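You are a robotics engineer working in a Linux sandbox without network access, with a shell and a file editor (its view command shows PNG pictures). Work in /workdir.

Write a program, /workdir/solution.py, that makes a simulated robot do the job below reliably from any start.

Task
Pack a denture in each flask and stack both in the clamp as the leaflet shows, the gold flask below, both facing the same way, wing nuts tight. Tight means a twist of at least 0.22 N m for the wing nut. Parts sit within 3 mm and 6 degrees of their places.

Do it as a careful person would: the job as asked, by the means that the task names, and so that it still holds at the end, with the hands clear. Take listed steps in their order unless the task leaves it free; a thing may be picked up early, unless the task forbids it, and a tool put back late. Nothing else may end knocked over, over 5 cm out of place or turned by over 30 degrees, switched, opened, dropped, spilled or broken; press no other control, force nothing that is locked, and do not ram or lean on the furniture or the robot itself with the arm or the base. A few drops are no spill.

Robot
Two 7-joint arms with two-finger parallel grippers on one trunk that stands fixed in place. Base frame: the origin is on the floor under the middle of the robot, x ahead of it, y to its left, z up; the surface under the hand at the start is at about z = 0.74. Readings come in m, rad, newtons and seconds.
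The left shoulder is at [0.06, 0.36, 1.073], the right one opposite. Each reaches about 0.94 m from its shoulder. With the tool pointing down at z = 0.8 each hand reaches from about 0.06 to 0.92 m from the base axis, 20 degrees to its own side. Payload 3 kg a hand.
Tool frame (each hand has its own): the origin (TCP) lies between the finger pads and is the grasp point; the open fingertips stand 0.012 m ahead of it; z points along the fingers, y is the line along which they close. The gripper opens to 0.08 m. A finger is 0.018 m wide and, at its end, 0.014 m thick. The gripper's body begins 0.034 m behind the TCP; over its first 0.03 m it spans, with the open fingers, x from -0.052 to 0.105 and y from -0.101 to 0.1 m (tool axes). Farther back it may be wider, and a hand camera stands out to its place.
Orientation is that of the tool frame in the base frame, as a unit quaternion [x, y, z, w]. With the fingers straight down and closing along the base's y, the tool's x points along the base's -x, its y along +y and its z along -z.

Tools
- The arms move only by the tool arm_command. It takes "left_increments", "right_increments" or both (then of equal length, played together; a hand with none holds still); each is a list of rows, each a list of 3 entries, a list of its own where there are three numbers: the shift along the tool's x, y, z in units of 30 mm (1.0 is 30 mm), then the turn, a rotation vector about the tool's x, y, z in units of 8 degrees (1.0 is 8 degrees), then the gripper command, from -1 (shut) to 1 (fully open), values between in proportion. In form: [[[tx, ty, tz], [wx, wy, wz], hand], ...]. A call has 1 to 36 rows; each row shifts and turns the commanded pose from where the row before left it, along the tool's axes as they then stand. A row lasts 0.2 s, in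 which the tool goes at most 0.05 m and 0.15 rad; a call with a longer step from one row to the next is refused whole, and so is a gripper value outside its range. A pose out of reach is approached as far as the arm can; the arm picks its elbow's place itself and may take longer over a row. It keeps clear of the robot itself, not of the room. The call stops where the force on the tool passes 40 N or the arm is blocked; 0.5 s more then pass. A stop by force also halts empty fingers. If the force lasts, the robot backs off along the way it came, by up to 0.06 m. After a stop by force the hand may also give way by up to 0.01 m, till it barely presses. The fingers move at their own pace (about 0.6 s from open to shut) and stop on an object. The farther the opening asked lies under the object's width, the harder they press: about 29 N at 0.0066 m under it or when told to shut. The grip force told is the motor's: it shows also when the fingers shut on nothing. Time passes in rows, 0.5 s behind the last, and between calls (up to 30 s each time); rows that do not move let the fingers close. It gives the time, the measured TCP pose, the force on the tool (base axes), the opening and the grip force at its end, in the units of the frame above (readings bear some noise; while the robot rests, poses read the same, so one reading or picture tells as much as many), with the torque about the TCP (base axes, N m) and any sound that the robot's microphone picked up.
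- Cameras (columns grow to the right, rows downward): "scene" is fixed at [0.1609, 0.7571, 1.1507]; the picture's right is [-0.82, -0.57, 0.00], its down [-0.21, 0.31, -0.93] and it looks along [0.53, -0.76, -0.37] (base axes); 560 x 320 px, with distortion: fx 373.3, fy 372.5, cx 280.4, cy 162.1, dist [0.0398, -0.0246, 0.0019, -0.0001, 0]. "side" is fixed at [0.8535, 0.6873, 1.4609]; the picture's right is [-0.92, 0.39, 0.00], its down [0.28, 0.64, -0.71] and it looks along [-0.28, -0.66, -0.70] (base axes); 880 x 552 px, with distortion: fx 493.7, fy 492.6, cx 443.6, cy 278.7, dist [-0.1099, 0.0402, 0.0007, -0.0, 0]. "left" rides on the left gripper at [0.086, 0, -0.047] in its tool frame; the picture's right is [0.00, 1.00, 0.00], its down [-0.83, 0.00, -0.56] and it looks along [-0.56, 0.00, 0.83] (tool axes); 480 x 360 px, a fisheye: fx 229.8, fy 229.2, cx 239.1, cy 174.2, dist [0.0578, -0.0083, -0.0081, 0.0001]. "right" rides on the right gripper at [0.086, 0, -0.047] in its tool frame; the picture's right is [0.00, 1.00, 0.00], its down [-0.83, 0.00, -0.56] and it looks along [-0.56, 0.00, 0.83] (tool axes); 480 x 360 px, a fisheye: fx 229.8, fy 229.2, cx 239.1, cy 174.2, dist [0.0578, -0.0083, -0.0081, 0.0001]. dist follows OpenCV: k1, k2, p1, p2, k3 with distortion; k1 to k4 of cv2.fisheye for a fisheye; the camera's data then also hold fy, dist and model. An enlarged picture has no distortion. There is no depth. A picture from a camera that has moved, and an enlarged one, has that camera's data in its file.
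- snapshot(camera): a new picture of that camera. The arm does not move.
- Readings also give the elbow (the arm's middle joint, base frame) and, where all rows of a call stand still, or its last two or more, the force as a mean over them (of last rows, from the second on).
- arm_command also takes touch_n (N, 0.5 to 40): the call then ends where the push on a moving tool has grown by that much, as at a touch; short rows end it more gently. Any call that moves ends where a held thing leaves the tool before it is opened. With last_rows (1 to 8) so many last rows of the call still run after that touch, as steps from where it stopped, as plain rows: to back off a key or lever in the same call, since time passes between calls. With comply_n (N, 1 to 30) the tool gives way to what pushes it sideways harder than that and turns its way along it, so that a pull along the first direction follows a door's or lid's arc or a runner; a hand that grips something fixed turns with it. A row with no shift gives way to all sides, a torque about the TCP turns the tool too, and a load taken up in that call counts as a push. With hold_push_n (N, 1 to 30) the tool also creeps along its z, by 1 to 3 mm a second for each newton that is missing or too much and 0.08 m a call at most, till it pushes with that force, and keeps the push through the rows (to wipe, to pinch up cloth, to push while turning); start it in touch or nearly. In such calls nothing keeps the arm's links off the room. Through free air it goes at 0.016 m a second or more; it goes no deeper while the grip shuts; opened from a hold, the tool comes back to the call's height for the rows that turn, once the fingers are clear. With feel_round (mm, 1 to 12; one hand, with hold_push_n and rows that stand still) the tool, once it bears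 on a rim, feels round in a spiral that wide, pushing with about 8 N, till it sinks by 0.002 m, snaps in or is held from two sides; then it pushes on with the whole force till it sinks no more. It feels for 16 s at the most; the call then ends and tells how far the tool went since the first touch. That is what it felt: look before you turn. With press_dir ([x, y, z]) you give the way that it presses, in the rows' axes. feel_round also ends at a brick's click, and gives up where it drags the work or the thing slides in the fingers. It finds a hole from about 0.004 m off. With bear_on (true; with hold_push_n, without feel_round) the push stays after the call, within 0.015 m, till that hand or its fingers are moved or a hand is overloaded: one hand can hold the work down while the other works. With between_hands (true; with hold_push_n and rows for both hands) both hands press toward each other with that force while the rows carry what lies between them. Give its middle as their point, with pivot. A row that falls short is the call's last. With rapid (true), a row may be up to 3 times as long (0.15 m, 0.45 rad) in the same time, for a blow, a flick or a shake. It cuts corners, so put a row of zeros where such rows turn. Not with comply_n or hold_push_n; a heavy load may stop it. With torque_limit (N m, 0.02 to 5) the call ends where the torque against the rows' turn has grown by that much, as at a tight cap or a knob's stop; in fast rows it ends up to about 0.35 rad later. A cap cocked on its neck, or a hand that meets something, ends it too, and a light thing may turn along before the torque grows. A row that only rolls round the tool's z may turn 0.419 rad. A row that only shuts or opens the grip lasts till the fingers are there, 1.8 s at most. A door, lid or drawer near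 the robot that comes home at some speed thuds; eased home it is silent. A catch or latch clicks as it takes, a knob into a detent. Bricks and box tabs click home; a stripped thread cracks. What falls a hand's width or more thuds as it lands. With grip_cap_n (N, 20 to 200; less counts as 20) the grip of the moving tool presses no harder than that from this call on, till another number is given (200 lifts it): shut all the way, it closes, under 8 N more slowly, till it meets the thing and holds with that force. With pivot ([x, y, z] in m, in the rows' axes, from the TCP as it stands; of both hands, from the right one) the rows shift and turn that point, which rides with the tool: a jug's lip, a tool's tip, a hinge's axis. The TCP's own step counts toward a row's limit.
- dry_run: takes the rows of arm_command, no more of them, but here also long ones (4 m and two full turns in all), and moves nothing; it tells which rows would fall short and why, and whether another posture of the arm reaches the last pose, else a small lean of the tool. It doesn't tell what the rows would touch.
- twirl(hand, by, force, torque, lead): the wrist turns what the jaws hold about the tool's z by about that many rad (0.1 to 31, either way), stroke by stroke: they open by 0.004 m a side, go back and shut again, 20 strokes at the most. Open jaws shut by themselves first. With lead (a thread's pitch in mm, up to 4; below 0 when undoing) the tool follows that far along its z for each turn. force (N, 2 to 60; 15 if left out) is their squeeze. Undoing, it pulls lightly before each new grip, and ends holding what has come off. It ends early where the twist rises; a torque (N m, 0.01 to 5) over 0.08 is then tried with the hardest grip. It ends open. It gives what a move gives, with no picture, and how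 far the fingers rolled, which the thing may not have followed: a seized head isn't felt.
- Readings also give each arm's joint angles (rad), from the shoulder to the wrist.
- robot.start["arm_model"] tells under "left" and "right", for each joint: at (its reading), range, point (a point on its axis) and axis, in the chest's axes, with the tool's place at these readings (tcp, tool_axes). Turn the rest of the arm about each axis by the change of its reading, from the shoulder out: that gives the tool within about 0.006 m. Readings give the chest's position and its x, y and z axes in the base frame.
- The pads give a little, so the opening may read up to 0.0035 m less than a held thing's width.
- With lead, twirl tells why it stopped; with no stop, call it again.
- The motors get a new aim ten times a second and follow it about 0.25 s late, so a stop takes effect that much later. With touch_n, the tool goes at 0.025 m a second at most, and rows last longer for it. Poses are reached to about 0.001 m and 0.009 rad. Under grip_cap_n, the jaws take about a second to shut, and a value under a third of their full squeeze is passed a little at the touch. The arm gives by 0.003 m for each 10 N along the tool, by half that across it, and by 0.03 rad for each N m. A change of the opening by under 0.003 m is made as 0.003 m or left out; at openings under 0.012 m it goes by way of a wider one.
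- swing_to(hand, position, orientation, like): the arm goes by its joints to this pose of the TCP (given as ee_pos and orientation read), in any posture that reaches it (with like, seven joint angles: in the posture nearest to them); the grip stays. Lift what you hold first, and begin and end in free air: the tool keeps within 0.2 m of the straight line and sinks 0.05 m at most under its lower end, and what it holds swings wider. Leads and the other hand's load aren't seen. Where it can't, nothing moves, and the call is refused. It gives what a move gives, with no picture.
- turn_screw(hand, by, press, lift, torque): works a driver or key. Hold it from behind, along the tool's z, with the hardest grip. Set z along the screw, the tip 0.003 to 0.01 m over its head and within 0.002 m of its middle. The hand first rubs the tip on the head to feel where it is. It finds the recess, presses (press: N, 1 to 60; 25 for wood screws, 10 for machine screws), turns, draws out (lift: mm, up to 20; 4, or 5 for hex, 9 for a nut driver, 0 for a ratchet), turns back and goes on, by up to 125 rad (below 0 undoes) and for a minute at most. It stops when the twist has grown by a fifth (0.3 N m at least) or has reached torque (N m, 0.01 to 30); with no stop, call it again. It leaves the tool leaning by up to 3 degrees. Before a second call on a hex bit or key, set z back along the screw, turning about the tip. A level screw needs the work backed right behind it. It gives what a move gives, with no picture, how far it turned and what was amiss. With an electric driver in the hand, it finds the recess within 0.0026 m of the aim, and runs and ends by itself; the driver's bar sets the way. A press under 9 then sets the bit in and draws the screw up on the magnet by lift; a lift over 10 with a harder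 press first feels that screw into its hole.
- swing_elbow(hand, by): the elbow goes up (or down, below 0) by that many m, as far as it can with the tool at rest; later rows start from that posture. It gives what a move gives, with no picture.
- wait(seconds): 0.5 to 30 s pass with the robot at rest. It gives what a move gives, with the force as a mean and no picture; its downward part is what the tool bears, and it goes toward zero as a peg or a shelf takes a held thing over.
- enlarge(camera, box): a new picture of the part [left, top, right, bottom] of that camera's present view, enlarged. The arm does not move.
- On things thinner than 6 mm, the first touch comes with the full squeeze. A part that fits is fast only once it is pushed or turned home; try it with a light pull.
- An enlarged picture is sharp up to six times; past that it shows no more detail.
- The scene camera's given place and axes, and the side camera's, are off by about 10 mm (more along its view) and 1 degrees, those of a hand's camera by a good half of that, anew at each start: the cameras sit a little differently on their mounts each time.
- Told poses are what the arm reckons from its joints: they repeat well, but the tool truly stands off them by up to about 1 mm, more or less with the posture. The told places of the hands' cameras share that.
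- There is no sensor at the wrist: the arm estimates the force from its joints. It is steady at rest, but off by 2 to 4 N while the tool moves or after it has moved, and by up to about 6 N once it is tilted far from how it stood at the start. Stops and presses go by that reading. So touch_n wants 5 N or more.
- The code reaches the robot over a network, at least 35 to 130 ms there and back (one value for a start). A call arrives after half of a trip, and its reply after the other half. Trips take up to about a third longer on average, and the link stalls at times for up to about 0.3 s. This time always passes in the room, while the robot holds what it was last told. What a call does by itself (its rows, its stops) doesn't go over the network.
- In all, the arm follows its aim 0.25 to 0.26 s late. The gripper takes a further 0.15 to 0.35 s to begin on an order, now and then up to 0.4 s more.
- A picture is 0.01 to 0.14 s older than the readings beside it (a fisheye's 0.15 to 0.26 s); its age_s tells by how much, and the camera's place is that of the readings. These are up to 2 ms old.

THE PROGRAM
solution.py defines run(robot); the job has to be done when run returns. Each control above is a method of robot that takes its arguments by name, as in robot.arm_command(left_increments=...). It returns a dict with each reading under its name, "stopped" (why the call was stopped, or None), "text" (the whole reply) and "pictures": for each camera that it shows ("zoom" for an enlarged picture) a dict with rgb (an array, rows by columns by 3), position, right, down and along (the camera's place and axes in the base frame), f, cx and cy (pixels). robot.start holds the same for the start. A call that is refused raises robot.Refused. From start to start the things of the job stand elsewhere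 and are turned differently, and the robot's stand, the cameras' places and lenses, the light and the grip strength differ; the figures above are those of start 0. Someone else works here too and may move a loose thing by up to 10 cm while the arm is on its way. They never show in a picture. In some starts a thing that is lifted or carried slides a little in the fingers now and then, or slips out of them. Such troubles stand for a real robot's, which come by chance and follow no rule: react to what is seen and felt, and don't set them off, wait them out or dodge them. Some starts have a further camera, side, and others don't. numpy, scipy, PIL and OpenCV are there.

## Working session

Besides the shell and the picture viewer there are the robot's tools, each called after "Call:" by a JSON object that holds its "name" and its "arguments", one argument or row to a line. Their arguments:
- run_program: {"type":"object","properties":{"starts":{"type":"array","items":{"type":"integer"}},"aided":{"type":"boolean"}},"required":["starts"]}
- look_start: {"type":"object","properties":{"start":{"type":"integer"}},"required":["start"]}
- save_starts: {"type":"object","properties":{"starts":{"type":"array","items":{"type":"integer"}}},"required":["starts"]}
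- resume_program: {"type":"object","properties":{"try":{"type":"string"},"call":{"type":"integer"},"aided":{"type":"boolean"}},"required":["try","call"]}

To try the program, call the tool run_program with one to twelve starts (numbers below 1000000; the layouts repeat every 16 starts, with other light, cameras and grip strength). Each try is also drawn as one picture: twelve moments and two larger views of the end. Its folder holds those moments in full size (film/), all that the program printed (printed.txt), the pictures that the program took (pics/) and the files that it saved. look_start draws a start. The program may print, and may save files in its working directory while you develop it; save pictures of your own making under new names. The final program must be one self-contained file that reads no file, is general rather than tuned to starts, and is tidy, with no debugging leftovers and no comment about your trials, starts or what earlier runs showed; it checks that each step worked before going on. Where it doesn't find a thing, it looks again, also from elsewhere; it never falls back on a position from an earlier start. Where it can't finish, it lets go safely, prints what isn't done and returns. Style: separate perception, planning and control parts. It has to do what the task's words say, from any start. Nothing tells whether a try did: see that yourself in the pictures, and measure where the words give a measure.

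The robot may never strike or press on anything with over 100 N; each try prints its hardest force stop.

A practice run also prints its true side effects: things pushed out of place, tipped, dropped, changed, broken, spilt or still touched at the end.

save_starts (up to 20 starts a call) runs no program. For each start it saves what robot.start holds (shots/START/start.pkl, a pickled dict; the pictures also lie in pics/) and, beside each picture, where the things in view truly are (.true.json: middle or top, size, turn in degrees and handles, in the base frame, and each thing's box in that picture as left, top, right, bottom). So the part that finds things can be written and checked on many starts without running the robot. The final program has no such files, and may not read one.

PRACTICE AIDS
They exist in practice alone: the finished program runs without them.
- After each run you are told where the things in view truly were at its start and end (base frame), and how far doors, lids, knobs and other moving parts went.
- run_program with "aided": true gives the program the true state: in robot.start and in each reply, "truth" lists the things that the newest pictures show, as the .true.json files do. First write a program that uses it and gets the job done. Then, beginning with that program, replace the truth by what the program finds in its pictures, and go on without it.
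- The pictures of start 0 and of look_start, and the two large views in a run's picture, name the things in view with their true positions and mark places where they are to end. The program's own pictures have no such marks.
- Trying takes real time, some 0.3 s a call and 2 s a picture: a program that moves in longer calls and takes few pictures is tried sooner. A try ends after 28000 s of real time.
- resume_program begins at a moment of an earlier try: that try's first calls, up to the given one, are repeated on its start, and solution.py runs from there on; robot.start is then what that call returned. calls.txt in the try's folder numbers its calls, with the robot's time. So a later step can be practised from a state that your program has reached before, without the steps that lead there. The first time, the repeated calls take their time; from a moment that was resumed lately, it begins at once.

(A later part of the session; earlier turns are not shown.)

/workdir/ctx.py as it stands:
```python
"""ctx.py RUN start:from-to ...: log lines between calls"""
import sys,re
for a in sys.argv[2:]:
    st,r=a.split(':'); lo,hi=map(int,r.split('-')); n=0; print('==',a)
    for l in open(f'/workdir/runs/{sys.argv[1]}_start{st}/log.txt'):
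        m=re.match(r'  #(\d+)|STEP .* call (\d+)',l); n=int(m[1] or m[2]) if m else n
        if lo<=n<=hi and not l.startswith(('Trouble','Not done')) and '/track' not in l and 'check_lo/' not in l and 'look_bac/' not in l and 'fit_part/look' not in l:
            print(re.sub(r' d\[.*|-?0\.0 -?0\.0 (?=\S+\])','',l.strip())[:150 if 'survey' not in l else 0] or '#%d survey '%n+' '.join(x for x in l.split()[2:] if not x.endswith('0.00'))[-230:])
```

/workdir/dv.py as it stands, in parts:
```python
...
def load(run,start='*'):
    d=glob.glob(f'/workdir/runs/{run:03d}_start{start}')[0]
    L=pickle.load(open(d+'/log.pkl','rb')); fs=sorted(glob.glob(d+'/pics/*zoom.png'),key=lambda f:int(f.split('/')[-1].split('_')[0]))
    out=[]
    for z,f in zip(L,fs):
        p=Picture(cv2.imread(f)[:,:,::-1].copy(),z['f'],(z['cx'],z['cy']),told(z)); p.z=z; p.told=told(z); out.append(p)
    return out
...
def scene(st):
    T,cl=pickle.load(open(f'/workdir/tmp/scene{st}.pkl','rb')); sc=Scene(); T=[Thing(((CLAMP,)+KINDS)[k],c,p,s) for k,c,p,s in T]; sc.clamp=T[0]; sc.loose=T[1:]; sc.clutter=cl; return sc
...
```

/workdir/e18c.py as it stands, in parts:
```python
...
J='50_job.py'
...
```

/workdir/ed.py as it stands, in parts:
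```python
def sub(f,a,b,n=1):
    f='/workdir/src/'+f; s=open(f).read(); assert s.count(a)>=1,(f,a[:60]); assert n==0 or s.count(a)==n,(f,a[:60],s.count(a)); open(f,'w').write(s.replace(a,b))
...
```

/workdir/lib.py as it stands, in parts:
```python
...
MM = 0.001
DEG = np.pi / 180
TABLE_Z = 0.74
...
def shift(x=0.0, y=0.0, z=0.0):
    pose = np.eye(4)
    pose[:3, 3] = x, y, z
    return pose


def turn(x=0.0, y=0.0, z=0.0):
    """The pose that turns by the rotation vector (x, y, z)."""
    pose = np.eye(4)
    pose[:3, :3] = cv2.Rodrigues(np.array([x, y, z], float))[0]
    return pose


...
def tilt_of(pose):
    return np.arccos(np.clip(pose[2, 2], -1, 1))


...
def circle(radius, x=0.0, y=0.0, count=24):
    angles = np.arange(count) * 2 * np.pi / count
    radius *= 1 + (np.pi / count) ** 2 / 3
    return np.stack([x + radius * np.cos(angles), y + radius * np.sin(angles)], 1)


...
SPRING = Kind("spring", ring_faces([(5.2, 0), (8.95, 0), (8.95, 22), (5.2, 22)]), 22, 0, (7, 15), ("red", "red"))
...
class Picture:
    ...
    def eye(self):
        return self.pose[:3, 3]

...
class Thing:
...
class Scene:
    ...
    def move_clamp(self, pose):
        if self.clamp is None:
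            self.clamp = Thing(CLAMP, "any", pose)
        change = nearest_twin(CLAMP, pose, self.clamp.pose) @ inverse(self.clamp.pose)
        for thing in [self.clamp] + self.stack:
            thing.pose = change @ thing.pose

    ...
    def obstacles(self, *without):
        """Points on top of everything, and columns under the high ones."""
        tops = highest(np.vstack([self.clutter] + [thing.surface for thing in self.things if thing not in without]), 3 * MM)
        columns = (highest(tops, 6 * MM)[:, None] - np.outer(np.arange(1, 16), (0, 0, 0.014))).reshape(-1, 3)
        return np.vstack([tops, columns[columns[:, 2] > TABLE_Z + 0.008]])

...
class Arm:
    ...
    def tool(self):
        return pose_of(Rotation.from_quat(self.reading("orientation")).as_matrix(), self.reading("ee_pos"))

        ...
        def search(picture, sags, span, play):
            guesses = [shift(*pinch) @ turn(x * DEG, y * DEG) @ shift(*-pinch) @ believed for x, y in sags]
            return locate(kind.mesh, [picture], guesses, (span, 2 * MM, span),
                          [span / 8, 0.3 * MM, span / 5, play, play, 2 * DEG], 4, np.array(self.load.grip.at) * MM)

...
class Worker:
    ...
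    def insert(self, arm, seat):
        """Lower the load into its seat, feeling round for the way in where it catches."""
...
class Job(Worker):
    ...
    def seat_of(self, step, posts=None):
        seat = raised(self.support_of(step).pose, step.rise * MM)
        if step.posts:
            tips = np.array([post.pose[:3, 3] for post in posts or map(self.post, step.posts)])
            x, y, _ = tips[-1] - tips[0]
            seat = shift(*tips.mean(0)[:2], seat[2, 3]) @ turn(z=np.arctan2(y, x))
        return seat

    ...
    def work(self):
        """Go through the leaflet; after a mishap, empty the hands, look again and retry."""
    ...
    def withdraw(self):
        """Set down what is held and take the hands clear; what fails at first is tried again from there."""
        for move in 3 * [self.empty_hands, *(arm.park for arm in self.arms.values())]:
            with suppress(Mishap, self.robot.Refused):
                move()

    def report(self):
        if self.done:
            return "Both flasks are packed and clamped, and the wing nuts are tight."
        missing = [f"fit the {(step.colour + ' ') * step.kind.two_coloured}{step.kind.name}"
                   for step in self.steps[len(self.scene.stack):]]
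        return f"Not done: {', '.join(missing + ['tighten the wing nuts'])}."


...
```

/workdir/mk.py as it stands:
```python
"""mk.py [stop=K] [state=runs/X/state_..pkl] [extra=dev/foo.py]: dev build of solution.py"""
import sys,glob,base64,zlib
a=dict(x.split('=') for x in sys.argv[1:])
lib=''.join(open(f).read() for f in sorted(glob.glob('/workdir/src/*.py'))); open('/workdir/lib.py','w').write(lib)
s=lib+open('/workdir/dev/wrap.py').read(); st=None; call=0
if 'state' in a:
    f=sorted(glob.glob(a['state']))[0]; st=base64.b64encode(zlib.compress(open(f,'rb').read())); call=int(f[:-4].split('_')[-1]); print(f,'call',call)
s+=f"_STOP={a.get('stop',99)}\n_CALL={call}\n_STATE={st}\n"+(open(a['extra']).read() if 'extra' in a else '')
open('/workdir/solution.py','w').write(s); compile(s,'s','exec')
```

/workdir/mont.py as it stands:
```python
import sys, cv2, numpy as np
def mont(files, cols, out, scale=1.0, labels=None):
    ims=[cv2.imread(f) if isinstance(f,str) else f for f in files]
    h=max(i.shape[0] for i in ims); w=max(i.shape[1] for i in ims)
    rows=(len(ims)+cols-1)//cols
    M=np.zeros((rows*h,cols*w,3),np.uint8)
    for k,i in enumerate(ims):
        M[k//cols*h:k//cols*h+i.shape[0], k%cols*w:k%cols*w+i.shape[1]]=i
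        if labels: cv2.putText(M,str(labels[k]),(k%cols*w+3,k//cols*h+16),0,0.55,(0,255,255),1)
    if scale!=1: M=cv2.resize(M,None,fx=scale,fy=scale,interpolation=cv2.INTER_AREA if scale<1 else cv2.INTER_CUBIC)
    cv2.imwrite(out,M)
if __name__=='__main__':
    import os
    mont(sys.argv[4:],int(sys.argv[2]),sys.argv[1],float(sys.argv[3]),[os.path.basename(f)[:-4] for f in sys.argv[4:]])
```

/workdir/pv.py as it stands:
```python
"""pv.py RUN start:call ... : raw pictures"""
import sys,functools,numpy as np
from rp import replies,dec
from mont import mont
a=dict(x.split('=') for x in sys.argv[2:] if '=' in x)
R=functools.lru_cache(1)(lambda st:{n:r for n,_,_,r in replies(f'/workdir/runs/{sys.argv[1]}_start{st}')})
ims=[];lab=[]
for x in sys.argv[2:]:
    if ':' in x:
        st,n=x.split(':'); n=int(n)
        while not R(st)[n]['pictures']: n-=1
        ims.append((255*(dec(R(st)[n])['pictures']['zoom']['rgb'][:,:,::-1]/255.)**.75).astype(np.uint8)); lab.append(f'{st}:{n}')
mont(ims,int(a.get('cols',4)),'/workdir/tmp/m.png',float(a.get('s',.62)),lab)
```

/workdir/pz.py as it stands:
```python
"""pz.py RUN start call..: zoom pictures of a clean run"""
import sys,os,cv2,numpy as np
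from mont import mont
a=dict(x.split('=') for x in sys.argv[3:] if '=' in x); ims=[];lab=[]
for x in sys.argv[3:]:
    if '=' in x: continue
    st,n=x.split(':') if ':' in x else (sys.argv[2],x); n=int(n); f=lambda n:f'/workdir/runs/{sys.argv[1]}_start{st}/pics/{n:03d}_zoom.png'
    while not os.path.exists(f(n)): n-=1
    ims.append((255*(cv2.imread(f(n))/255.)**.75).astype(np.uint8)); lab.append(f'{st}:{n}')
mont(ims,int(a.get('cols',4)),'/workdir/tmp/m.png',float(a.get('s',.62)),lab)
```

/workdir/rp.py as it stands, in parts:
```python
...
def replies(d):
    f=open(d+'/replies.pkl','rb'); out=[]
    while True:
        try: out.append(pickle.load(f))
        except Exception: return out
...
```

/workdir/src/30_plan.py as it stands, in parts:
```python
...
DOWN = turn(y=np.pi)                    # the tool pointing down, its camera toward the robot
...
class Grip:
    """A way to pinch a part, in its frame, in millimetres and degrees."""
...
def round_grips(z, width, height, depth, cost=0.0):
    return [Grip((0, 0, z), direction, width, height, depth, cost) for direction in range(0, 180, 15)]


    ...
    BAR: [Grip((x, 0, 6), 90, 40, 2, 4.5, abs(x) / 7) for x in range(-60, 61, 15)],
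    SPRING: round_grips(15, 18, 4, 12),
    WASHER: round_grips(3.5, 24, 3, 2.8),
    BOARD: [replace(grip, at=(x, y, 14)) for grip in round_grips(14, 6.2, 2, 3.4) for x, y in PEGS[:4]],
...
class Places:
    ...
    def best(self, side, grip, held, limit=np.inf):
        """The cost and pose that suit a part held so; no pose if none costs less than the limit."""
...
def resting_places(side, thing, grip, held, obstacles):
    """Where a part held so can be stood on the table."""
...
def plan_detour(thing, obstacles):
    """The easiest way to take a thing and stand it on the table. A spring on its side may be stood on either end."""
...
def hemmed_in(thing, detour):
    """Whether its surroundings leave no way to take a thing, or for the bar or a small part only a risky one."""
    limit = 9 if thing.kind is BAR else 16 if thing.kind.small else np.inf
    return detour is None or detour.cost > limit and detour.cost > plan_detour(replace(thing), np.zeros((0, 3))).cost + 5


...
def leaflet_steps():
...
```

View /workdir/tmp/m1.png

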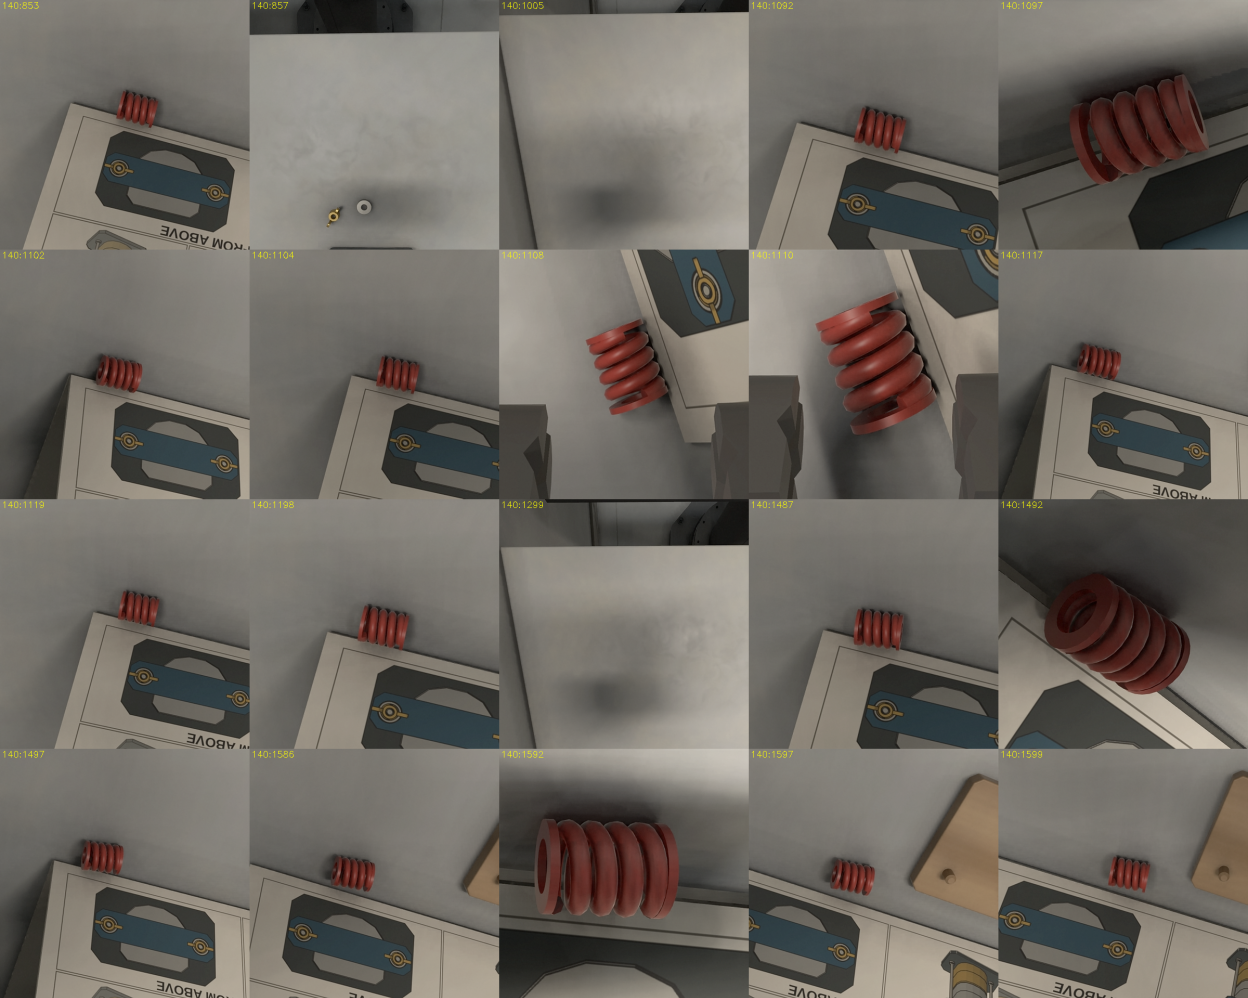

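View /workdir/tmp/m2.png

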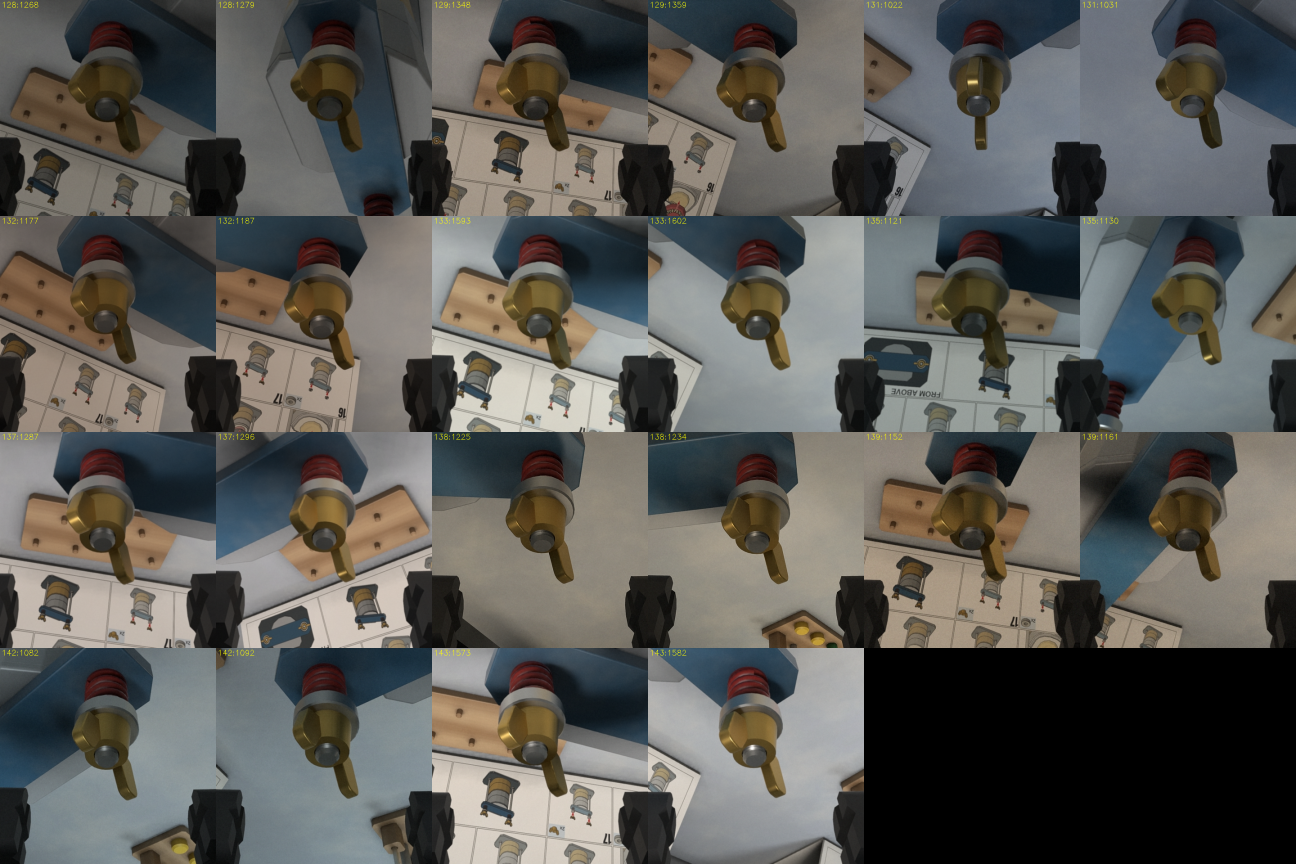

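```bash
cd /workdir; cat ed.py; cat t5.py; ls tmp/scene*.pkl | head -3; grep -n "under" src/30_plan.py | head -30; python pz.py 045 140 $(ls runs/045_start140/pics | grep zoom.png | sed 's/_zoom.png//' | sort -n | awk '$1>30' | head -45 | awk 'NR%3==0') s=.5 cols=5
```

```text
def sub(f,a,b,n=1):
    f='/workdir/src/'+f; s=open(f).read(); assert s.count(a)>=1,(f,a[:60]); assert n==0 or s.count(a)==n,(f,a[:60],s.count(a)); open(f,'w').write(s.replace(a,b))
def span(f,a,b,new):
    f='/workdir/src/'+f; s=open(f).read(); i=s.index(a); j=s.index(b,i+1) if b else len(s); open(f,'w').write(s[:i]+new+s[j:])
from dv import *
import sys,os
for st in map(int,sys.argv[1:]):
    J=Job.__new__(Job); sc=J.scene=scene(st); J.surveys=1; J.setbacks=9; out=[]; t=time.time(); J.steps=leaflet_steps(); hauled=np.zeros(3)
    J.inspect=lambda *a:True
    d=lambda tr:f"{tr.side[0]}{tr.cost:.0f}/{np.arccos(-tr.tool[2,2].clip(-1))/DEG:.0f}" if tr else 'NONE'
    def aside(x):
        global hauled
        p=plan_detour(x,sc.obstacles(x)); s=d(p)
        for how in 'hss':
            if hemmed_in(x,p):
                if how=='h':
                    b=next((o for o in sc.loose if o.kind is BOARD and distance(o.pose,x.pose)<.11),None)
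                    if not b: continue
                    R=sc.riders(b,.5); pl=plan_haul(x,b,sc,[m for m in np.c_[circle(.042)[::3],np.zeros(8)]-hauled if np.linalg.norm(m)>.02],p.cost-5 if p else np.inf)
                    if not pl: s+=' nohaul'; continue
                    L=[r for r in sc.riders(b) if r not in R]
                    for r in R+[b]: r.pose=nudged(r.pose,pl[1])
                    for r in L:
                        if not r.overlap(b) and tilt_of(r.pose)<1.3: r.pose=levelled(r.pose,TABLE_Z)
                    for r in sc.riders(b):
                        if r not in R+L: r.pose=nudged(r.pose,pl[1]); s+=' pushes'
                    hauled=hauled+pl[1]; s+=' HAUL%s%s'%((pl[1][:2]*1000).round(),d(pl[0]))
                else:
                    pl=not p and plan_sweep(x,sc.obstacles(x))
                    if not pl: s+=' nosweep'; break
                    m=(pl[2]-pl[1])[:3,3]*.9; x.pose=nudged(x.pose,m); s+=' SWEEP%s'%(m[:2]*1000).round()
                p=plan_detour(x,sc.obstacles(x)); s+='='+d(p)
        if p: q=resting_places(p.side,x,p.grip,p.held,sc.obstacles(x)).best(p.side,p.grip,p.held)[1]; s+='t%.0f'%(tilt_of(q)/DEG); x.pose=levelled(q,TABLE_Z)
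        return s
    for step in J.steps:
        th=J.find(step); seat=J.seat_of(step); s=th.kind.name.split()[-1][:3]+'(%.0f,%.0f):'%tuple(th.middle[:2]*1000)
        if step.kind in (DISC,MOULD,DENTURE) and len(sc.stack)<6 and th.middle[1]<.1: s+='WRONG'
        for r in sc.riders(th): s+='R'+aside(r)+' '
        if th.kind is BAR:
            p=plan_detour(th,sc.obstacles(th))
            if hemmed_in(th,p):
                mv=np.outer((-0.16, -0.11, -0.07, 0.07, 0.11, 0.16), th.pose[:3, 0] * (1, 1, 0)); t1=time.time(); pl=plan_haul(th,th,sc,mv[np.linalg.norm(mv,axis=1)>.02],p.cost-5 if p else np.inf); s+=d(p)+' (%.0fs)'%(time.time()-t1)
                if pl: th.pose=nudged(th.pose,pl[1]); s+=' DRAW%s%s>'%((pl[1][:2]*1000).round(),d(pl[0]))
                else: s+=' NODRAW '
        for k in range(2):
            ob=sc.obstacles(th); P=Places(J.targets(th,seat),ob); tr=tilt_of(th.pose)<8*DEG and plan_pinch(th,ob,P.cost,th.kind is NUT)
            de=tr and tr.cost>12 and not k and plan_detour(th,ob)
            if k or tr and not (de and (de.cost+8<tr.cost or hemmed_in(th,de))): break
            s+=('!'+d(tr) if tr else '')+'D'+aside(th)+'>'
        if not tr or tr.cost>10 or s[-1]!=':': out.append(s+d(tr))
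        th.pose=nearest_twin(CLAMP,seat,P.best(tr.side,tr.grip,tr.held)[1]) if tr else seat; sc.loose.remove(th); sc.stack.append(th)
    print(st,f'{time.time()-t:.0f}s',*out,flush=True)
tmp/scene0.pkl
tmp/scene1.pkl
tmp/scene10.pkl
163:    under: bool = False     # whether the hand comes from the part's underside
167:        return [shift(*np.array(self.at) * MM) @ turn(z=(self.direction + flip) * DEG) @ (np.eye(4) if self.under else DOWN)
202:UNDER_GRIPS = {kind: [replace(grip, under=True) for grip in grips] for kind, grips in {
252:    if grip.under:
355:                        abs(tilt_of(pose) / DEG - 180 * grip.under) / 3 + (lean / 40) ** 2 + 300 * max(foot - lowest, 0)))
383:    """How the other hand can take a part that is held by its underside: the pose of the giving tool, and the pinch."""
```

View /workdir/tmp/m.png

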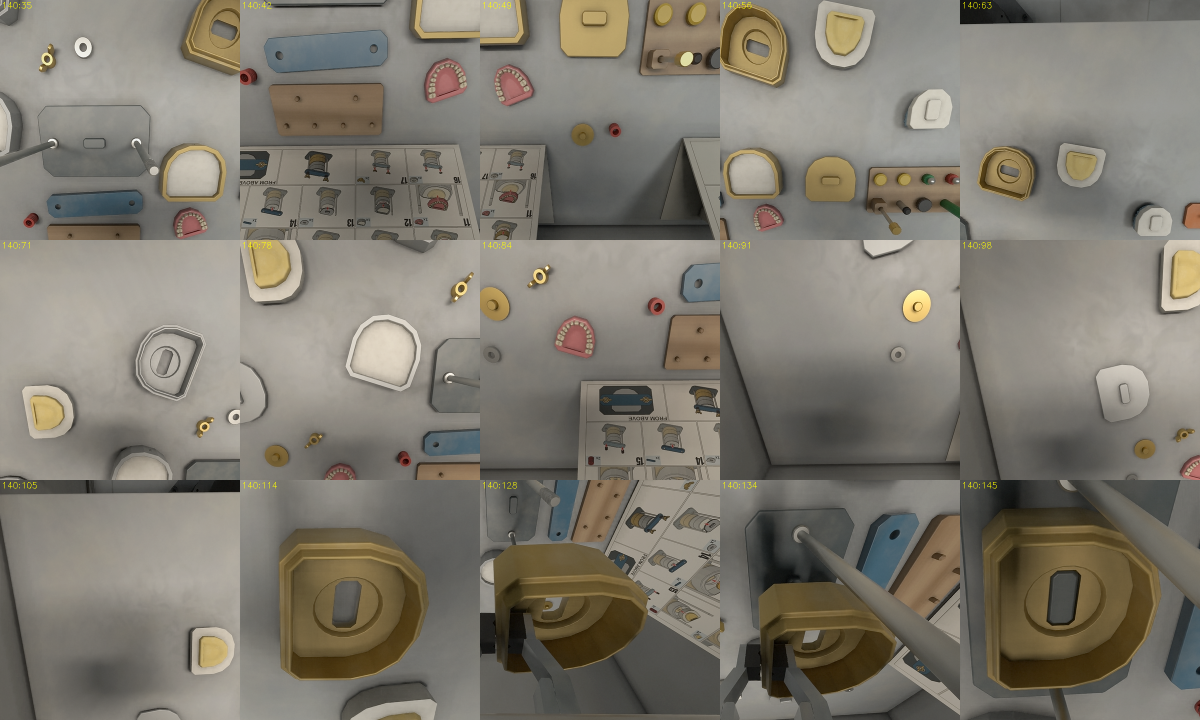

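```bash
cd /workdir && cat runs/045_start140/pics/084_zoom.json | head -30; cat > tmp/where.py <<'E'
import sys,glob,os,json,cv2,numpy as np
sys.path.insert(0,'/workdir')
from mont import mont
P=np.array([0.79,-0.04,0.75]); ims=[];lab=[]
for f in sorted(glob.glob('/workdir/runs/045_start140/pics/*_zoom.json'),key=lambda f:int(os.path.basename(f).split('_')[0])):
    n=int(os.path.basename(f).split('_')[0])
    if n<110 or n>812: continue
    c=json.load(open(f)); c=c.get('camera',c); d=P-np.array(c['position']); z=d@c['along']
    if z<=0: continue
    u=c['cx']+c['f']*(d@c['right'])/z; v=c['cy']+c['f']*(d@c['down'])/z
    if -30<u<510 and -30<v<510:
        im=(255*(cv2.imread(f[:-4]+'png')/255.)**.75).astype(np.uint8); cv2.circle(im,(int(u),int(v)),5,(0,255,0),1); ims.append(im); lab.append(n)
print(lab)
if len(ims)>30: k=np.linspace(0,len(ims)-1,30).astype(int); ims=[ims[i] for i in k]; lab=[lab[i] for i in k]
mont(ims,6,'/workdir/tmp/m.png',.45,lab)
E
python tmp/where.py
```

```text
{"position": [0.6901, -0.1145, 1.0894], "right": [-0.0, 1.0, -0.0025], "down": [0.8283, 0.0014, 0.5604], "along": [0.5604, -0.0021, -0.8283], "f": 453.6, "cx": 237.3, "cy": 365.7, "age_s": 0.223}[128, 130, 134, 136, 143, 197, 205, 289, 296, 327, 329, 332, 334, 343, 345, 349, 351, 353, 381, 383, 387, 389, 391, 413, 415, 417, 419, 425, 463, 559, 695, 697, 701, 714, 716, 740, 742, 760, 766, 773, 775, 810, 812]
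```

View /workdir/tmp/m.png

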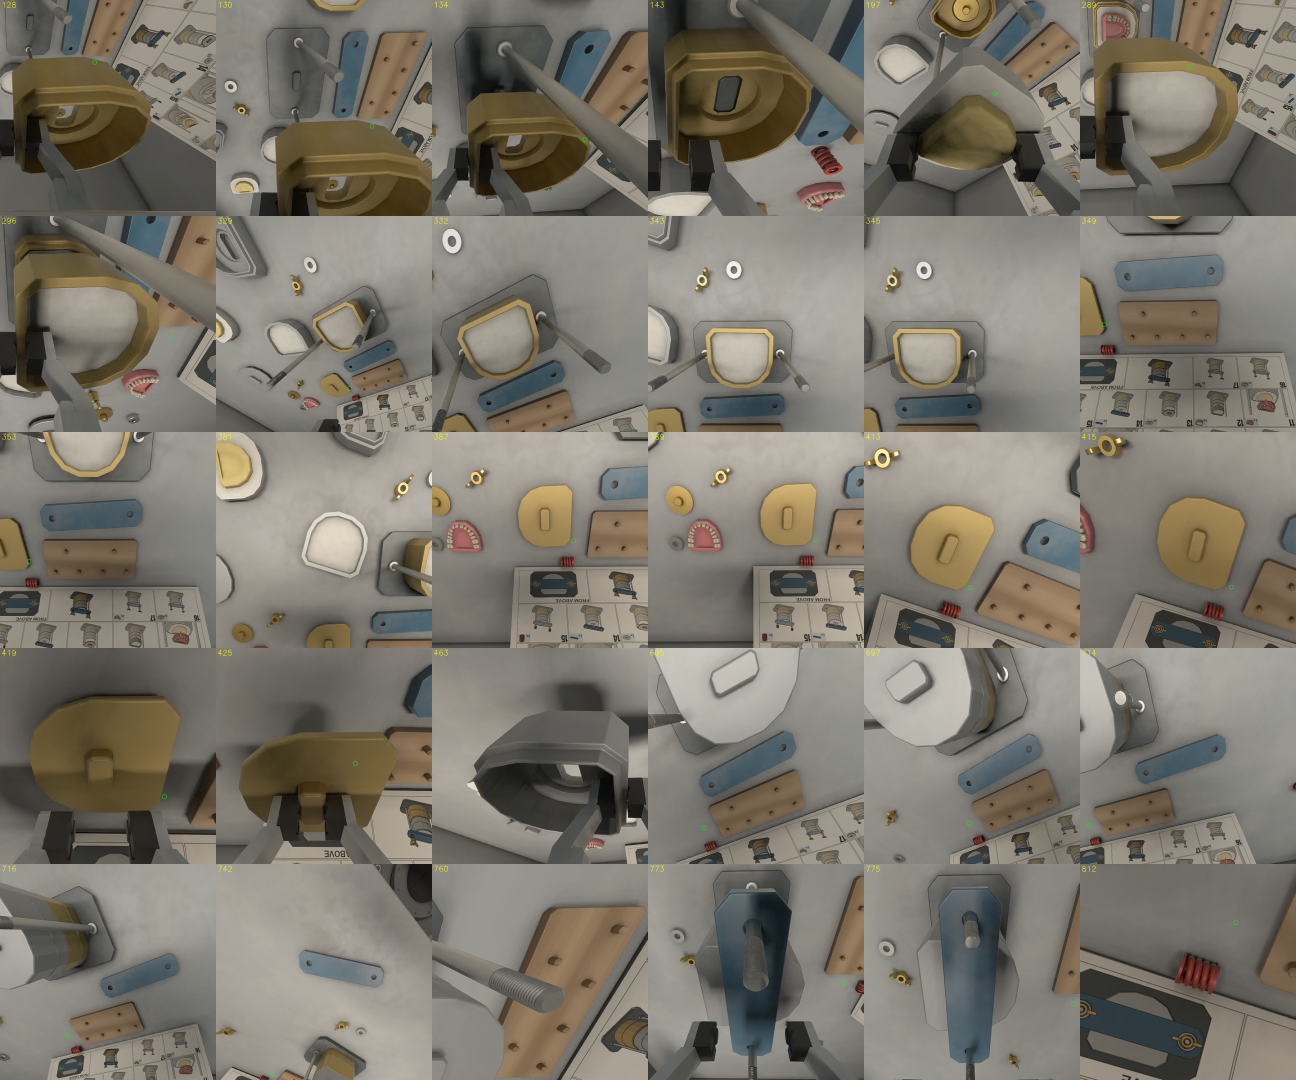

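```bash
cd /workdir && cat > e19.py <<'E'
from ed import *
sub('30_plan.py','''    under: bool = False     # whether the hand comes from the part's underside
''','''    under: bool = False     # whether the hand comes from the part's underside
    lying: bool = False     # whether the part's x axis, rather than its z axis, counts as up
''')
sub('30_plan.py','''        return [shift(*np.array(self.at) * MM) @ turn(z=(self.direction + flip) * DEG) @ (np.eye(4) if self.under else DOWN)
                for flip in (-90, 90)]
''','''        middle = shift(*np.array(self.at) * MM) @ turn(y=self.lying * np.pi / 2)
        return [middle @ turn(z=(self.direction + flip) * DEG) @ (np.eye(4) if self.under else DOWN) for flip in (-90, 90)]
''')
sub('30_plan.py','''    SPRING: round_grips(15, 18, 4, 12),
''','''    SPRING: round_grips(15, 18, 4, 12) + [Grip((0, 0, 11), 0, 22, 6, 6, lying=True)],
''')
E
python e19.py && python mk.py && cat > t19.py <<'E'
from dv import *
d=lambda tr:f"{tr.side[0]} cost {tr.cost:.1f} lean {np.arccos(-tr.tool[2,2].clip(-1))/DEG:.0f} lying={tr.grip.lying} tcp {tr.tool[:3,3].round(4)} x {tr.tool[:3,0].round(2)}" if tr else 'NONE'
sc=scene(12); J=Job.__new__(Job); J.scene=sc; J.steps=leaflet_steps()
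for step in J.steps[:13]:
    th=next(t for t in sc.loose if t.kind is step.kind and t.colour==step.colour); th.pose=J.seat_of(step); sc.loose.remove(th); sc.stack.append(th)
c=sc.clutter; m=(abs(c[:,1]+.03)<.05)&(c[:,0]>.7)&(c[:,2]<.77); print(c[m][np.argsort(c[m][:,0])][:5].round(3))
sp=next(t for t in sc.loose if t.kind is SPRING)
for x,y,yaw in ((.818,-.055,0),(.822,-.09,0),(.818,.2,0),(.6,-.2,0),(.6,-.2,90)):
    sp.pose=shift(x,y,TABLE_Z+.009)@turn(z=yaw*DEG)@turn(x=np.pi/2)@shift(z=-.011); t=time.time()
    p=plan_detour(sp,sc.obstacles(sp)); print((x,y),d(p),'hemmed',hemmed_in(sp,p),'%.0fs'%(time.time()-t))
    if p: q=resting_places(p.side,sp,p.grip,p.held,sc.obstacles(sp)).best(p.side,p.grip,p.held)[1]; print('   rest',q[:3,3].round(3),tilt_of(q)/DEG)
E
OMP_NUM_THREADS=1 python t19.py; sed -n 1,60p dv.py | grep -n "def scene" -A12
```

```text
[[ 0.835 -0.038  0.749]
 [ 0.835 -0.037  0.749]
 [ 0.835 -0.032  0.749]
 [ 0.835 -0.027  0.749]
 [ 0.835 -0.021  0.749]]
(0.818, -0.055) r cost 37.4 lean 35 lying=True tcp [ 0.817 -0.055  0.762] x [ 0.82 -0.    0.57] hemmed True 33s
   rest [ 0.41  -0.071  0.749] 90.0
(0.822, -0.09) r cost 33.9 lean 20 lying=True tcp [ 0.816 -0.09   0.754] x [-0.94 -0.   -0.34] hemmed True 37s
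   rest [ 0.41  -0.049  0.749] 90.0
(0.818, 0.2) l cost 38.4 lean 12 lying=True tcp [0.816 0.202 0.761] x [-0.98 -0.02 -0.17] hemmed True 49s
   rest [ 0.39  -0.049  0.749] 90.0
(0.6, -0.2) r cost 12.7 lean 50 lying=False tcp [ 0.6   -0.21   0.759] x [0.   0.64 0.77] hemmed False 51s
   rest [ 0.412 -0.06   0.742] 12.50000000000003
(0.6, -0.2) r cost 13.5 lean 50 lying=False tcp [ 0.606 -0.2    0.759] x [-0.64  0.08  0.77] hemmed False 54s
   rest [ 0.413 -0.06   0.742] 15.000000000000018
```

```bash
cd /workdir && cat > dev/x140.py <<'E'
def _run(rec):
    rec.start = dict(rec.start, **_MODEL); job = Job(rec)
    job.scene.move_clamp(shift(.607, .075, TABLE_Z) @ turn(z=90 * DEG))
    for step in job.steps[:14]: job.scene.stack.append(Thing(step.kind, step.colour, job.seat_of(step), .9))
    job.work(); job.withdraw(); print(job.report())
E
python mk.py extra=dev/x140.py && sed -n 750,757p runs/045_start140/calls.txt
```

```text
750 1083.2 s arm_command
751 1084.5 s arm_command
752 1084.6 s enlarge
753 1085.6 s arm_command
754 1085.6 s enlarge
755 1088.7 s swing_to
756 1092.0 s swing_to
757 1092.1 s enlarge
```

Call:
{"name": "resume_program", "arguments": {
  "try": "045_start140",
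  "call": 755
}}

```text
start 140: the program ran to its end; ended at 2160 s after 650 calls; force stops 1, the hardest at 40 N; side effects: none; picture: runs/046_start140/film.png
truly, at the start (base frame, m): flask clamp middle [0.607, 0.075, 0.843], turned -90.0 degrees; gold flask bottom middle [0.467, 0.249, 0.756], turned -107.0 degrees; knock-out disc middle [0.825, 0.343, 0.747], turned 96.0 degrees; plaster mould middle [0.459, 0.372, 0.754], turned 80.0 degrees; upper denture middle [0.744, 0.233, 0.748], turned -71.0 degrees; gold flask top middle [0.651, 0.223, 0.758], turned -90.0 degrees; gold flask lid middle [0.668, 0.358, 0.749], turned -91.0 degrees; silver flask bottom middle [0.402, -0.05, 0.756], turned -18.0 degrees; knock-out disc middle [0.733, -0.255, 0.747], turned -20.0 degrees; plaster mould middle [0.471, -0.219, 0.754], turned -177.0 degrees; upper denture middle [0.775, -0.148, 0.748], turned -106.0 degrees; silver flask top middle [0.572, -0.08, 0.758], turned -107.0 degrees; silver flask lid middle [0.626, -0.299, 0.749], turned -168.0 degrees; pressure bar middle [0.707, 0.07, 0.746], turned -87.0 degrees; red spring middle [0.815, 0.397, 0.751], turned 20.0 degrees; thick washer middle [0.483, 0.064, 0.743], turned -2.0 degrees
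truly, at the end (base frame, m): flask clamp middle [0.607, 0.076, 0.843], turned -90.0 degrees; gold flask bottom middle [0.607, 0.076, 0.77], turned 89.0 degrees; knock-out disc middle [0.607, 0.076, 0.769], turned 66.0 degrees; plaster mould middle [0.607, 0.076, 0.781], turned 89.0 degrees; upper denture middle [0.606, 0.076, 0.795], turned 89.0 degrees; gold flask top middle [0.607, 0.076, 0.799], turned 89.0 degrees; gold flask lid middle [0.607, 0.076, 0.82], turned 89.0 degrees; silver flask bottom middle [0.607, 0.076, 0.838], turned 90.0 degrees; knock-out disc middle [0.607, 0.076, 0.837], turned 135.0 degrees; plaster mould middle [0.607, 0.077, 0.849], turned 90.0 degrees; upper denture middle [0.606, 0.077, 0.863], turned 90.0 degrees; silver flask top middle [0.606, 0.076, 0.867], turned 89.0 degrees; silver flask lid middle [0.606, 0.077, 0.888], turned 89.0 degrees; pressure bar middle [0.607, 0.076, 0.895], turned 90.0 degrees; red spring middle [0.607, 0.015, 0.912], turned 23.0 degrees; thick washer middle [0.607, 0.014, 0.927], turned 35.0 degrees
Both flasks are packed and clamped, and the wing nuts are tight.
```

```bash
cd /workdir; python ctx.py 046 140:0-330 | grep -v "inspect/\|fit_anyh/" | cut -c1-170 | head -70; grep -n "STOP\|MISHAP\|TEXT\|REFUSED" runs/046_start140/log.txt | grep -v "torque" | cut -c1-200 | head -20
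```

```text
== 140:0-330
#95 survey 23)0.55 board(883,184)0.54 board(883,139)0.50 board(883,-53)0.50 nut(665,444)0.41 nut(664,486)0.41 nut(866,51)0.39 nut(857,41)0.35 washer(916,197)0.49 washer(9
STEP 14 spring call 95 t=1169 cpu=51
pick spring [830.5 -37.7 749.0|-0.6 -57.3 -89.4] right lean 40 cost 38.8 ((0, 0, 11), 0) -> [-3.5 -11.0 10.5|0.0 57.3 -130.0]
#102 => track 0.72* 0.72 [830.8 -38.4 749.5|-0.7 -57.3 -90.4]
#104 => track 0.73* 0.32 [831.0 -39.3 748.4|-0.7 -57.3 -77.2]
#107 open_to 0.0 gap 21.7 N 23 F[-1.  1.  2.] [826.9 -49.7 759.0|36.8 -0.4 -179.4]
#110 => check_lo 0.56* 0.61 [-3.5 -11.0 10.2|-0.0 57.3 50.1]
#110 => check_lo 0.56* 0.61 [-3.5 -11.0 10.2|-0.0 57.3 50.1]
#111 STOP stopped in row 4 (right hand): the held thing left the tool; the commanded pose is now the measured one
#111 TEXT '1, -0.0001], [0.0001, 1.0, 0.0001], [0.0001, -0.0001, 1.0]]\nheard: thud\nstops so far: 1, the hardest at 40 N\nstopped in row 4 (right han
#111 MISHAP the spring slipped out of the fingers
#112 open_to 8.0 gap 7.9 N 0 F[-1.  2. -1.] [826.2 -50.0 950.9|36.9 -0.4 -179.5]
#191 survey )0.74 board(883,186)0.56 board(884,22)0.55 board(885,-32)0.50 board(884,-53)0.50 spring(970,267)0.41 spring(953,186)0.41 nut(868,52)0.40 nut(664,446)0.38 nut(
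STEP 14 spring call 191 t=1321 cpu=143
pick spring [751.1 -116.9 749.0|-54.4 17.8 -18.1] right lean 19 cost 14.2 ((0, 0, 15), 90) -> [-17.6 0.0 11.7|53.8 0.0 0.0]
#198 => track 0.89* 0.79 [748.6 -117.3 750.8|-54.4 18.0 -3.9]
#200 => track 0.85* 0.85 [749.0 -117.6 749.2|-54.4 17.9 -19.7]
#203 open_to 0.0 gap 17.3 N 23 F[1. 2. 4.] [729.9 -110.5 754.3|17.2 -5.8 18.1]
#206 => check_lo 0.91* 0.92 [-17.8 -0.0 11.7|54.3 0.3 -0.5]
#206 => check_lo 0.91* 0.92 [-17.8 -0.0 11.7|54.3 0.3 -0.5]
#211 lower 0.1 F[ 2.  -0.1  3.4]
#212 open_to 24.0 gap 24.1 N 0 F[ 2. -1.  3.] [411.6 1.2 763.6|-24.1 -41.9 -60.1]
pick spring [412.3 2.5 740.0|-3.0] left lean 0 cost 1.5 ((0, 0, 15), 0) -> [0.0 0.0 19.8|90.0]
#224 => track 0.97* 0.47 [412.2 1.5 740.9|-3.5]
#226 => track 0.90* 0.90 [411.8 1.8 740.3|-4.8]
#229 open_to 0.0 gap 17.3 N 23 F[ 1.  1. -1.] [411.7 1.8 759.6|0.2 0.2 92.5]
#232 => check_lo 0.92* 0.92 [0.0 0.0 19.3|0.2 0.2 89.5]
#232 => check_lo 0.92* 0.92 [0.0 0.0 19.3|0.2 0.2 89.5]
#238 => track 0.91* 0.91 [607.3 135.3 944.9|88.4]
#240 => check_lo 0.89* 0.89 [0.1 0.1 19.2|0.2 0.2 89.2]
#240 => check_lo 0.89* 0.89 [0.1 0.1 19.2|0.2 0.2 89.2]
#244 lower -0.0 F[-3.3  5.   5. ]
#245 open_to 24.0 gap 24.1 N 0 F[ 1.  1. -2.] [607.4 135.8 921.0|-0.0 0.2 89.6]
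#249 => look_bac 0.91* 0.89 0.77 [607.4 135.9 901.7|0.0]
STEP 15 washer call 249 t=1463 cpu=189
pick washer [482.8 63.9 740.0|10.1] left lean 0 cost 2.1 ((0, 0, 3.5), 45) -> [0.0 0.0 12.7|45.0]
#256 => track 0.85* 0.85 [482.1 64.3 741.9|9.6]
#258 => track 0.93* 0.94 [482.3 64.2 740.6|9.3]
#261 open_to 0.0 gap 22.2 N 23 F[ 1.  1. -2.] [482.0 64.9 753.1|-0.1 0.4 34.9]
#264 => check_lo 0.87* 0.86 [-0.5 0.1 12.8|0.3 0.3 44.9]
#264 => check_lo 0.87* 0.86 [-0.5 0.1 12.8|0.3 0.3 44.9]
#270 => track 0.77 0.87* [606.3 12.1 945.8|89.7]
#272 => check_lo 0.88* 0.88 [-0.5 0.1 14.8|0.3 0.3 44.3]
#272 => check_lo 0.88* 0.88 [-0.5 0.1 14.8|0.3 0.3 44.3]
#274 lower -0.0 F[-1.5  2.   3.1]
#275 open_to 30.0 gap 30.1 N 0 F[ 0.  1. -3.] [605.6 12.0 938.7|-0.3 0.3 0.2]
#279 => look_bac 0.90* 0.89 0.88 [606.1 12.2 923.2|45.0]
STEP 16 washer call 279 t=1499 cpu=191
pick washer [799.5 -275.0 740.0|-3.6] right lean 0 cost 2.5 ((0, 0, 3.5), 0) -> [0.0 -0.0 12.7|-90.0]
#287 => track 0.80* 0.81 [799.8 -275.2 740.7|-4.1]
#289 => track 0.91* 0.25 [799.9 -275.3 741.7|-3.8]
#292 open_to 0.0 gap 22.2 N 23 F[1. 2. 2.] [799.7 -275.3 753.1|0.3 0.2 -86.4]
#295 => check_lo 0.88* 0.88 [0.1 0.1 12.6|-0.2 -0.3 -89.8]
#295 => check_lo 0.88* 0.88 [0.1 0.1 12.6|-0.2 -0.3 -89.8]
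#301 => track 0.76* 0.76 [606.9 137.4 944.4|84.8]
#303 => check_lo 0.82* 0.87 [-0.2 0.2 16.0|-0.2 -0.3 -88.2]
#303 => check_lo 0.82* 0.87 [-0.2 0.2 16.0|-0.2 -0.3 -88.2]
#305 lower 0.5 F[0.3 1.2 5.7]
#306 open_to 30.0 gap 30.1 N 0 F[1. 2. 1.] [607.0 137.5 940.4|0.3 -0.2 -90.1]
#310 => look_bac 0.91* 0.91 0.82 [606.8 137.4 924.0|0.0]
STEP 17 wing nut call 310 t=1539 cpu=193
pick wing nut [497.0 15.0 740.0|148.5] right lean 0 cost 3.0 ((0, 0, 16.5), 0) -> [0.0 0.0 16.5|90.0]
#320 => track 0.86* 0.26 [497.7 16.8 741.2|148.3]
#322 => track 0.88* 0.88 [496.7 16.8 740.8|148.4]
#325 open_to 0.0 gap 35.2 N 23 F[2. 0. 2.] [497.1 17.1 756.2|0.1 0.1 -58.5]
#328 => check_lo 0.78* 0.78 [0.1 0.1 16.0|-0.1 -0.1 90.2]
#328 => check_lo 0.78* 0.78 [0.1 0.1 16.0|-0.1 -0.1 90.2]
15:  #111 STOP stopped in row 4 (right hand): the held thing left the tool; the commanded pose is now the measured one
16:  #111 TEXT '1, -0.0001], [0.0001, 1.0, 0.0001], [0.0001, -0.0001, 1.0]]\nheard: thud\nstops so far: 1, the hardest at 40 N\nstopped in row 4 (right hand): the held t'
17:  #111 MISHAP the spring slipped out of the fingers
```

```bash
cd /workdir && python - <<'E'
from rp import replies
import re
for n,name,kw,r in replies('/workdir/runs/046_start140'):
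    if 96<=n<=112 and name!='enlarge':
        t=r['text']; m=re.search(r'stops so far.*',t)
        print(n,name,r['right_ee_pos'],r['right_force'],r['right_finger_gap'],m and m[0],r['stopped'],len(kw.get('right_increments',[])))
E
python pv.py 046 140:102 140:104 140:110 140:200 s=.62
```

```text
96 swing_to [0.7653, -0.13, 1.0096] [2.0, 0.7, 1.7] 0.0798 stops so far: 1, the hardest at 40 N None 0
98 arm_command [0.7279, -0.038, 1.0101] [1.9, 1.8, 0.7] 0.0798 stops so far: 1, the hardest at 40 N None 5
100 swing_to [0.8266, -0.0485, 1.0016] [-1.5, -0.7, -1.0] 0.0798 stops so far: 1, the hardest at 40 N None 0
101 arm_command [0.8259, -0.0485, 0.8586] [-0.7, 0.2, 0.6] 0.0318 stops so far: 1, the hardest at 40 N None 8
103 arm_command [0.8261, -0.0498, 0.7895] [-0.4, -0.3, 0.8] 0.0318 stops so far: 1, the hardest at 40 N None 7
105 arm_command [0.8273, -0.051, 0.7814] [-1.7, 0.8, 0.1] 0.0318 stops so far: 1, the hardest at 40 N None 1
106 arm_command [0.8268, -0.0498, 0.7589] [-1.5, 1.0, 1.4] 0.0318 stops so far: 1, the hardest at 40 N None 7
107 arm_command [0.8269, -0.0497, 0.759] [-1.3, 1.0, 1.7] 0.0217 stops so far: 1, the hardest at 40 N None 1
108 arm_command [0.8273, -0.0506, 0.7788] [-1.5, 0.5, 0.5] 0.0217 stops so far: 1, the hardest at 40 N None 4
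109 arm_command [0.8267, -0.0501, 0.8183] [-0.8, 1.9, 0.1] 0.0217 stops so far: 1, the hardest at 40 N None 3
111 arm_command [0.8261, -0.0502, 0.9512] [-1.1, 1.4, -1.5] 0.0 stops so far: 1, the hardest at 40 N stopped in row 4 (right hand): the held thing left the tool; the commanded pose is now the measured one 5
112 arm_command [0.8262, -0.05, 0.9509] [-1.2, 1.8, -0.9] 0.0079 stops so far: 1, the hardest at 40 N None 1
```

View /workdir/tmp/m.png

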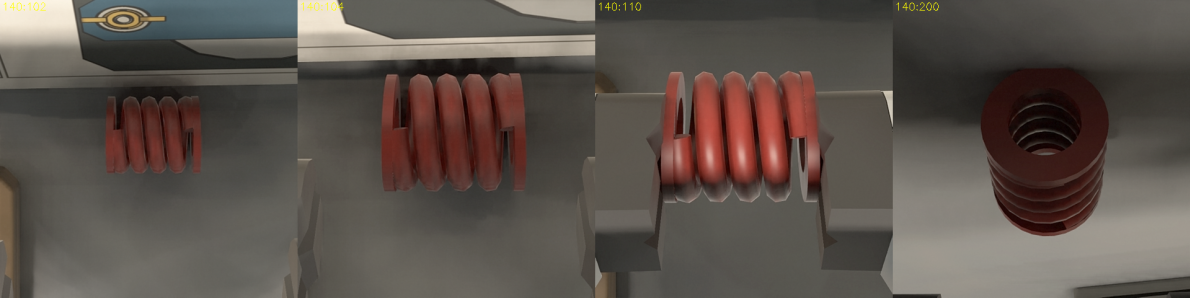

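```bash
cd /workdir && python mk.py && cp lib.py solution.py && cp lib.py tmp/lib_047.py && diff tmp/lib_045.py solution.py; awk 'length>130' solution.py | wc -l; python tmp/unused.py
```

```text
1217a1218
>     lying: bool = False     # whether the part's x axis, rather than its z axis, counts as up
1221,1222c1222,1223
<         return [shift(*np.array(self.at) * MM) @ turn(z=(self.direction + flip) * DEG) @ (np.eye(4) if self.under else DOWN)
<                 for flip in (-90, 90)]
---
>         middle = shift(*np.array(self.at) * MM) @ turn(y=self.lying * np.pi / 2)
>         return [middle @ turn(z=(self.direction + flip) * DEG) @ (np.eye(4) if self.under else DOWN) for flip in (-90, 90)]
1251c1252
<     SPRING: round_grips(15, 18, 4, 12),
---
>     SPRING: round_grips(15, 18, 4, 12) + [Grip((0, 0, 11), 0, 22, 6, 6, lying=True)],
0
unused def run 2394
```

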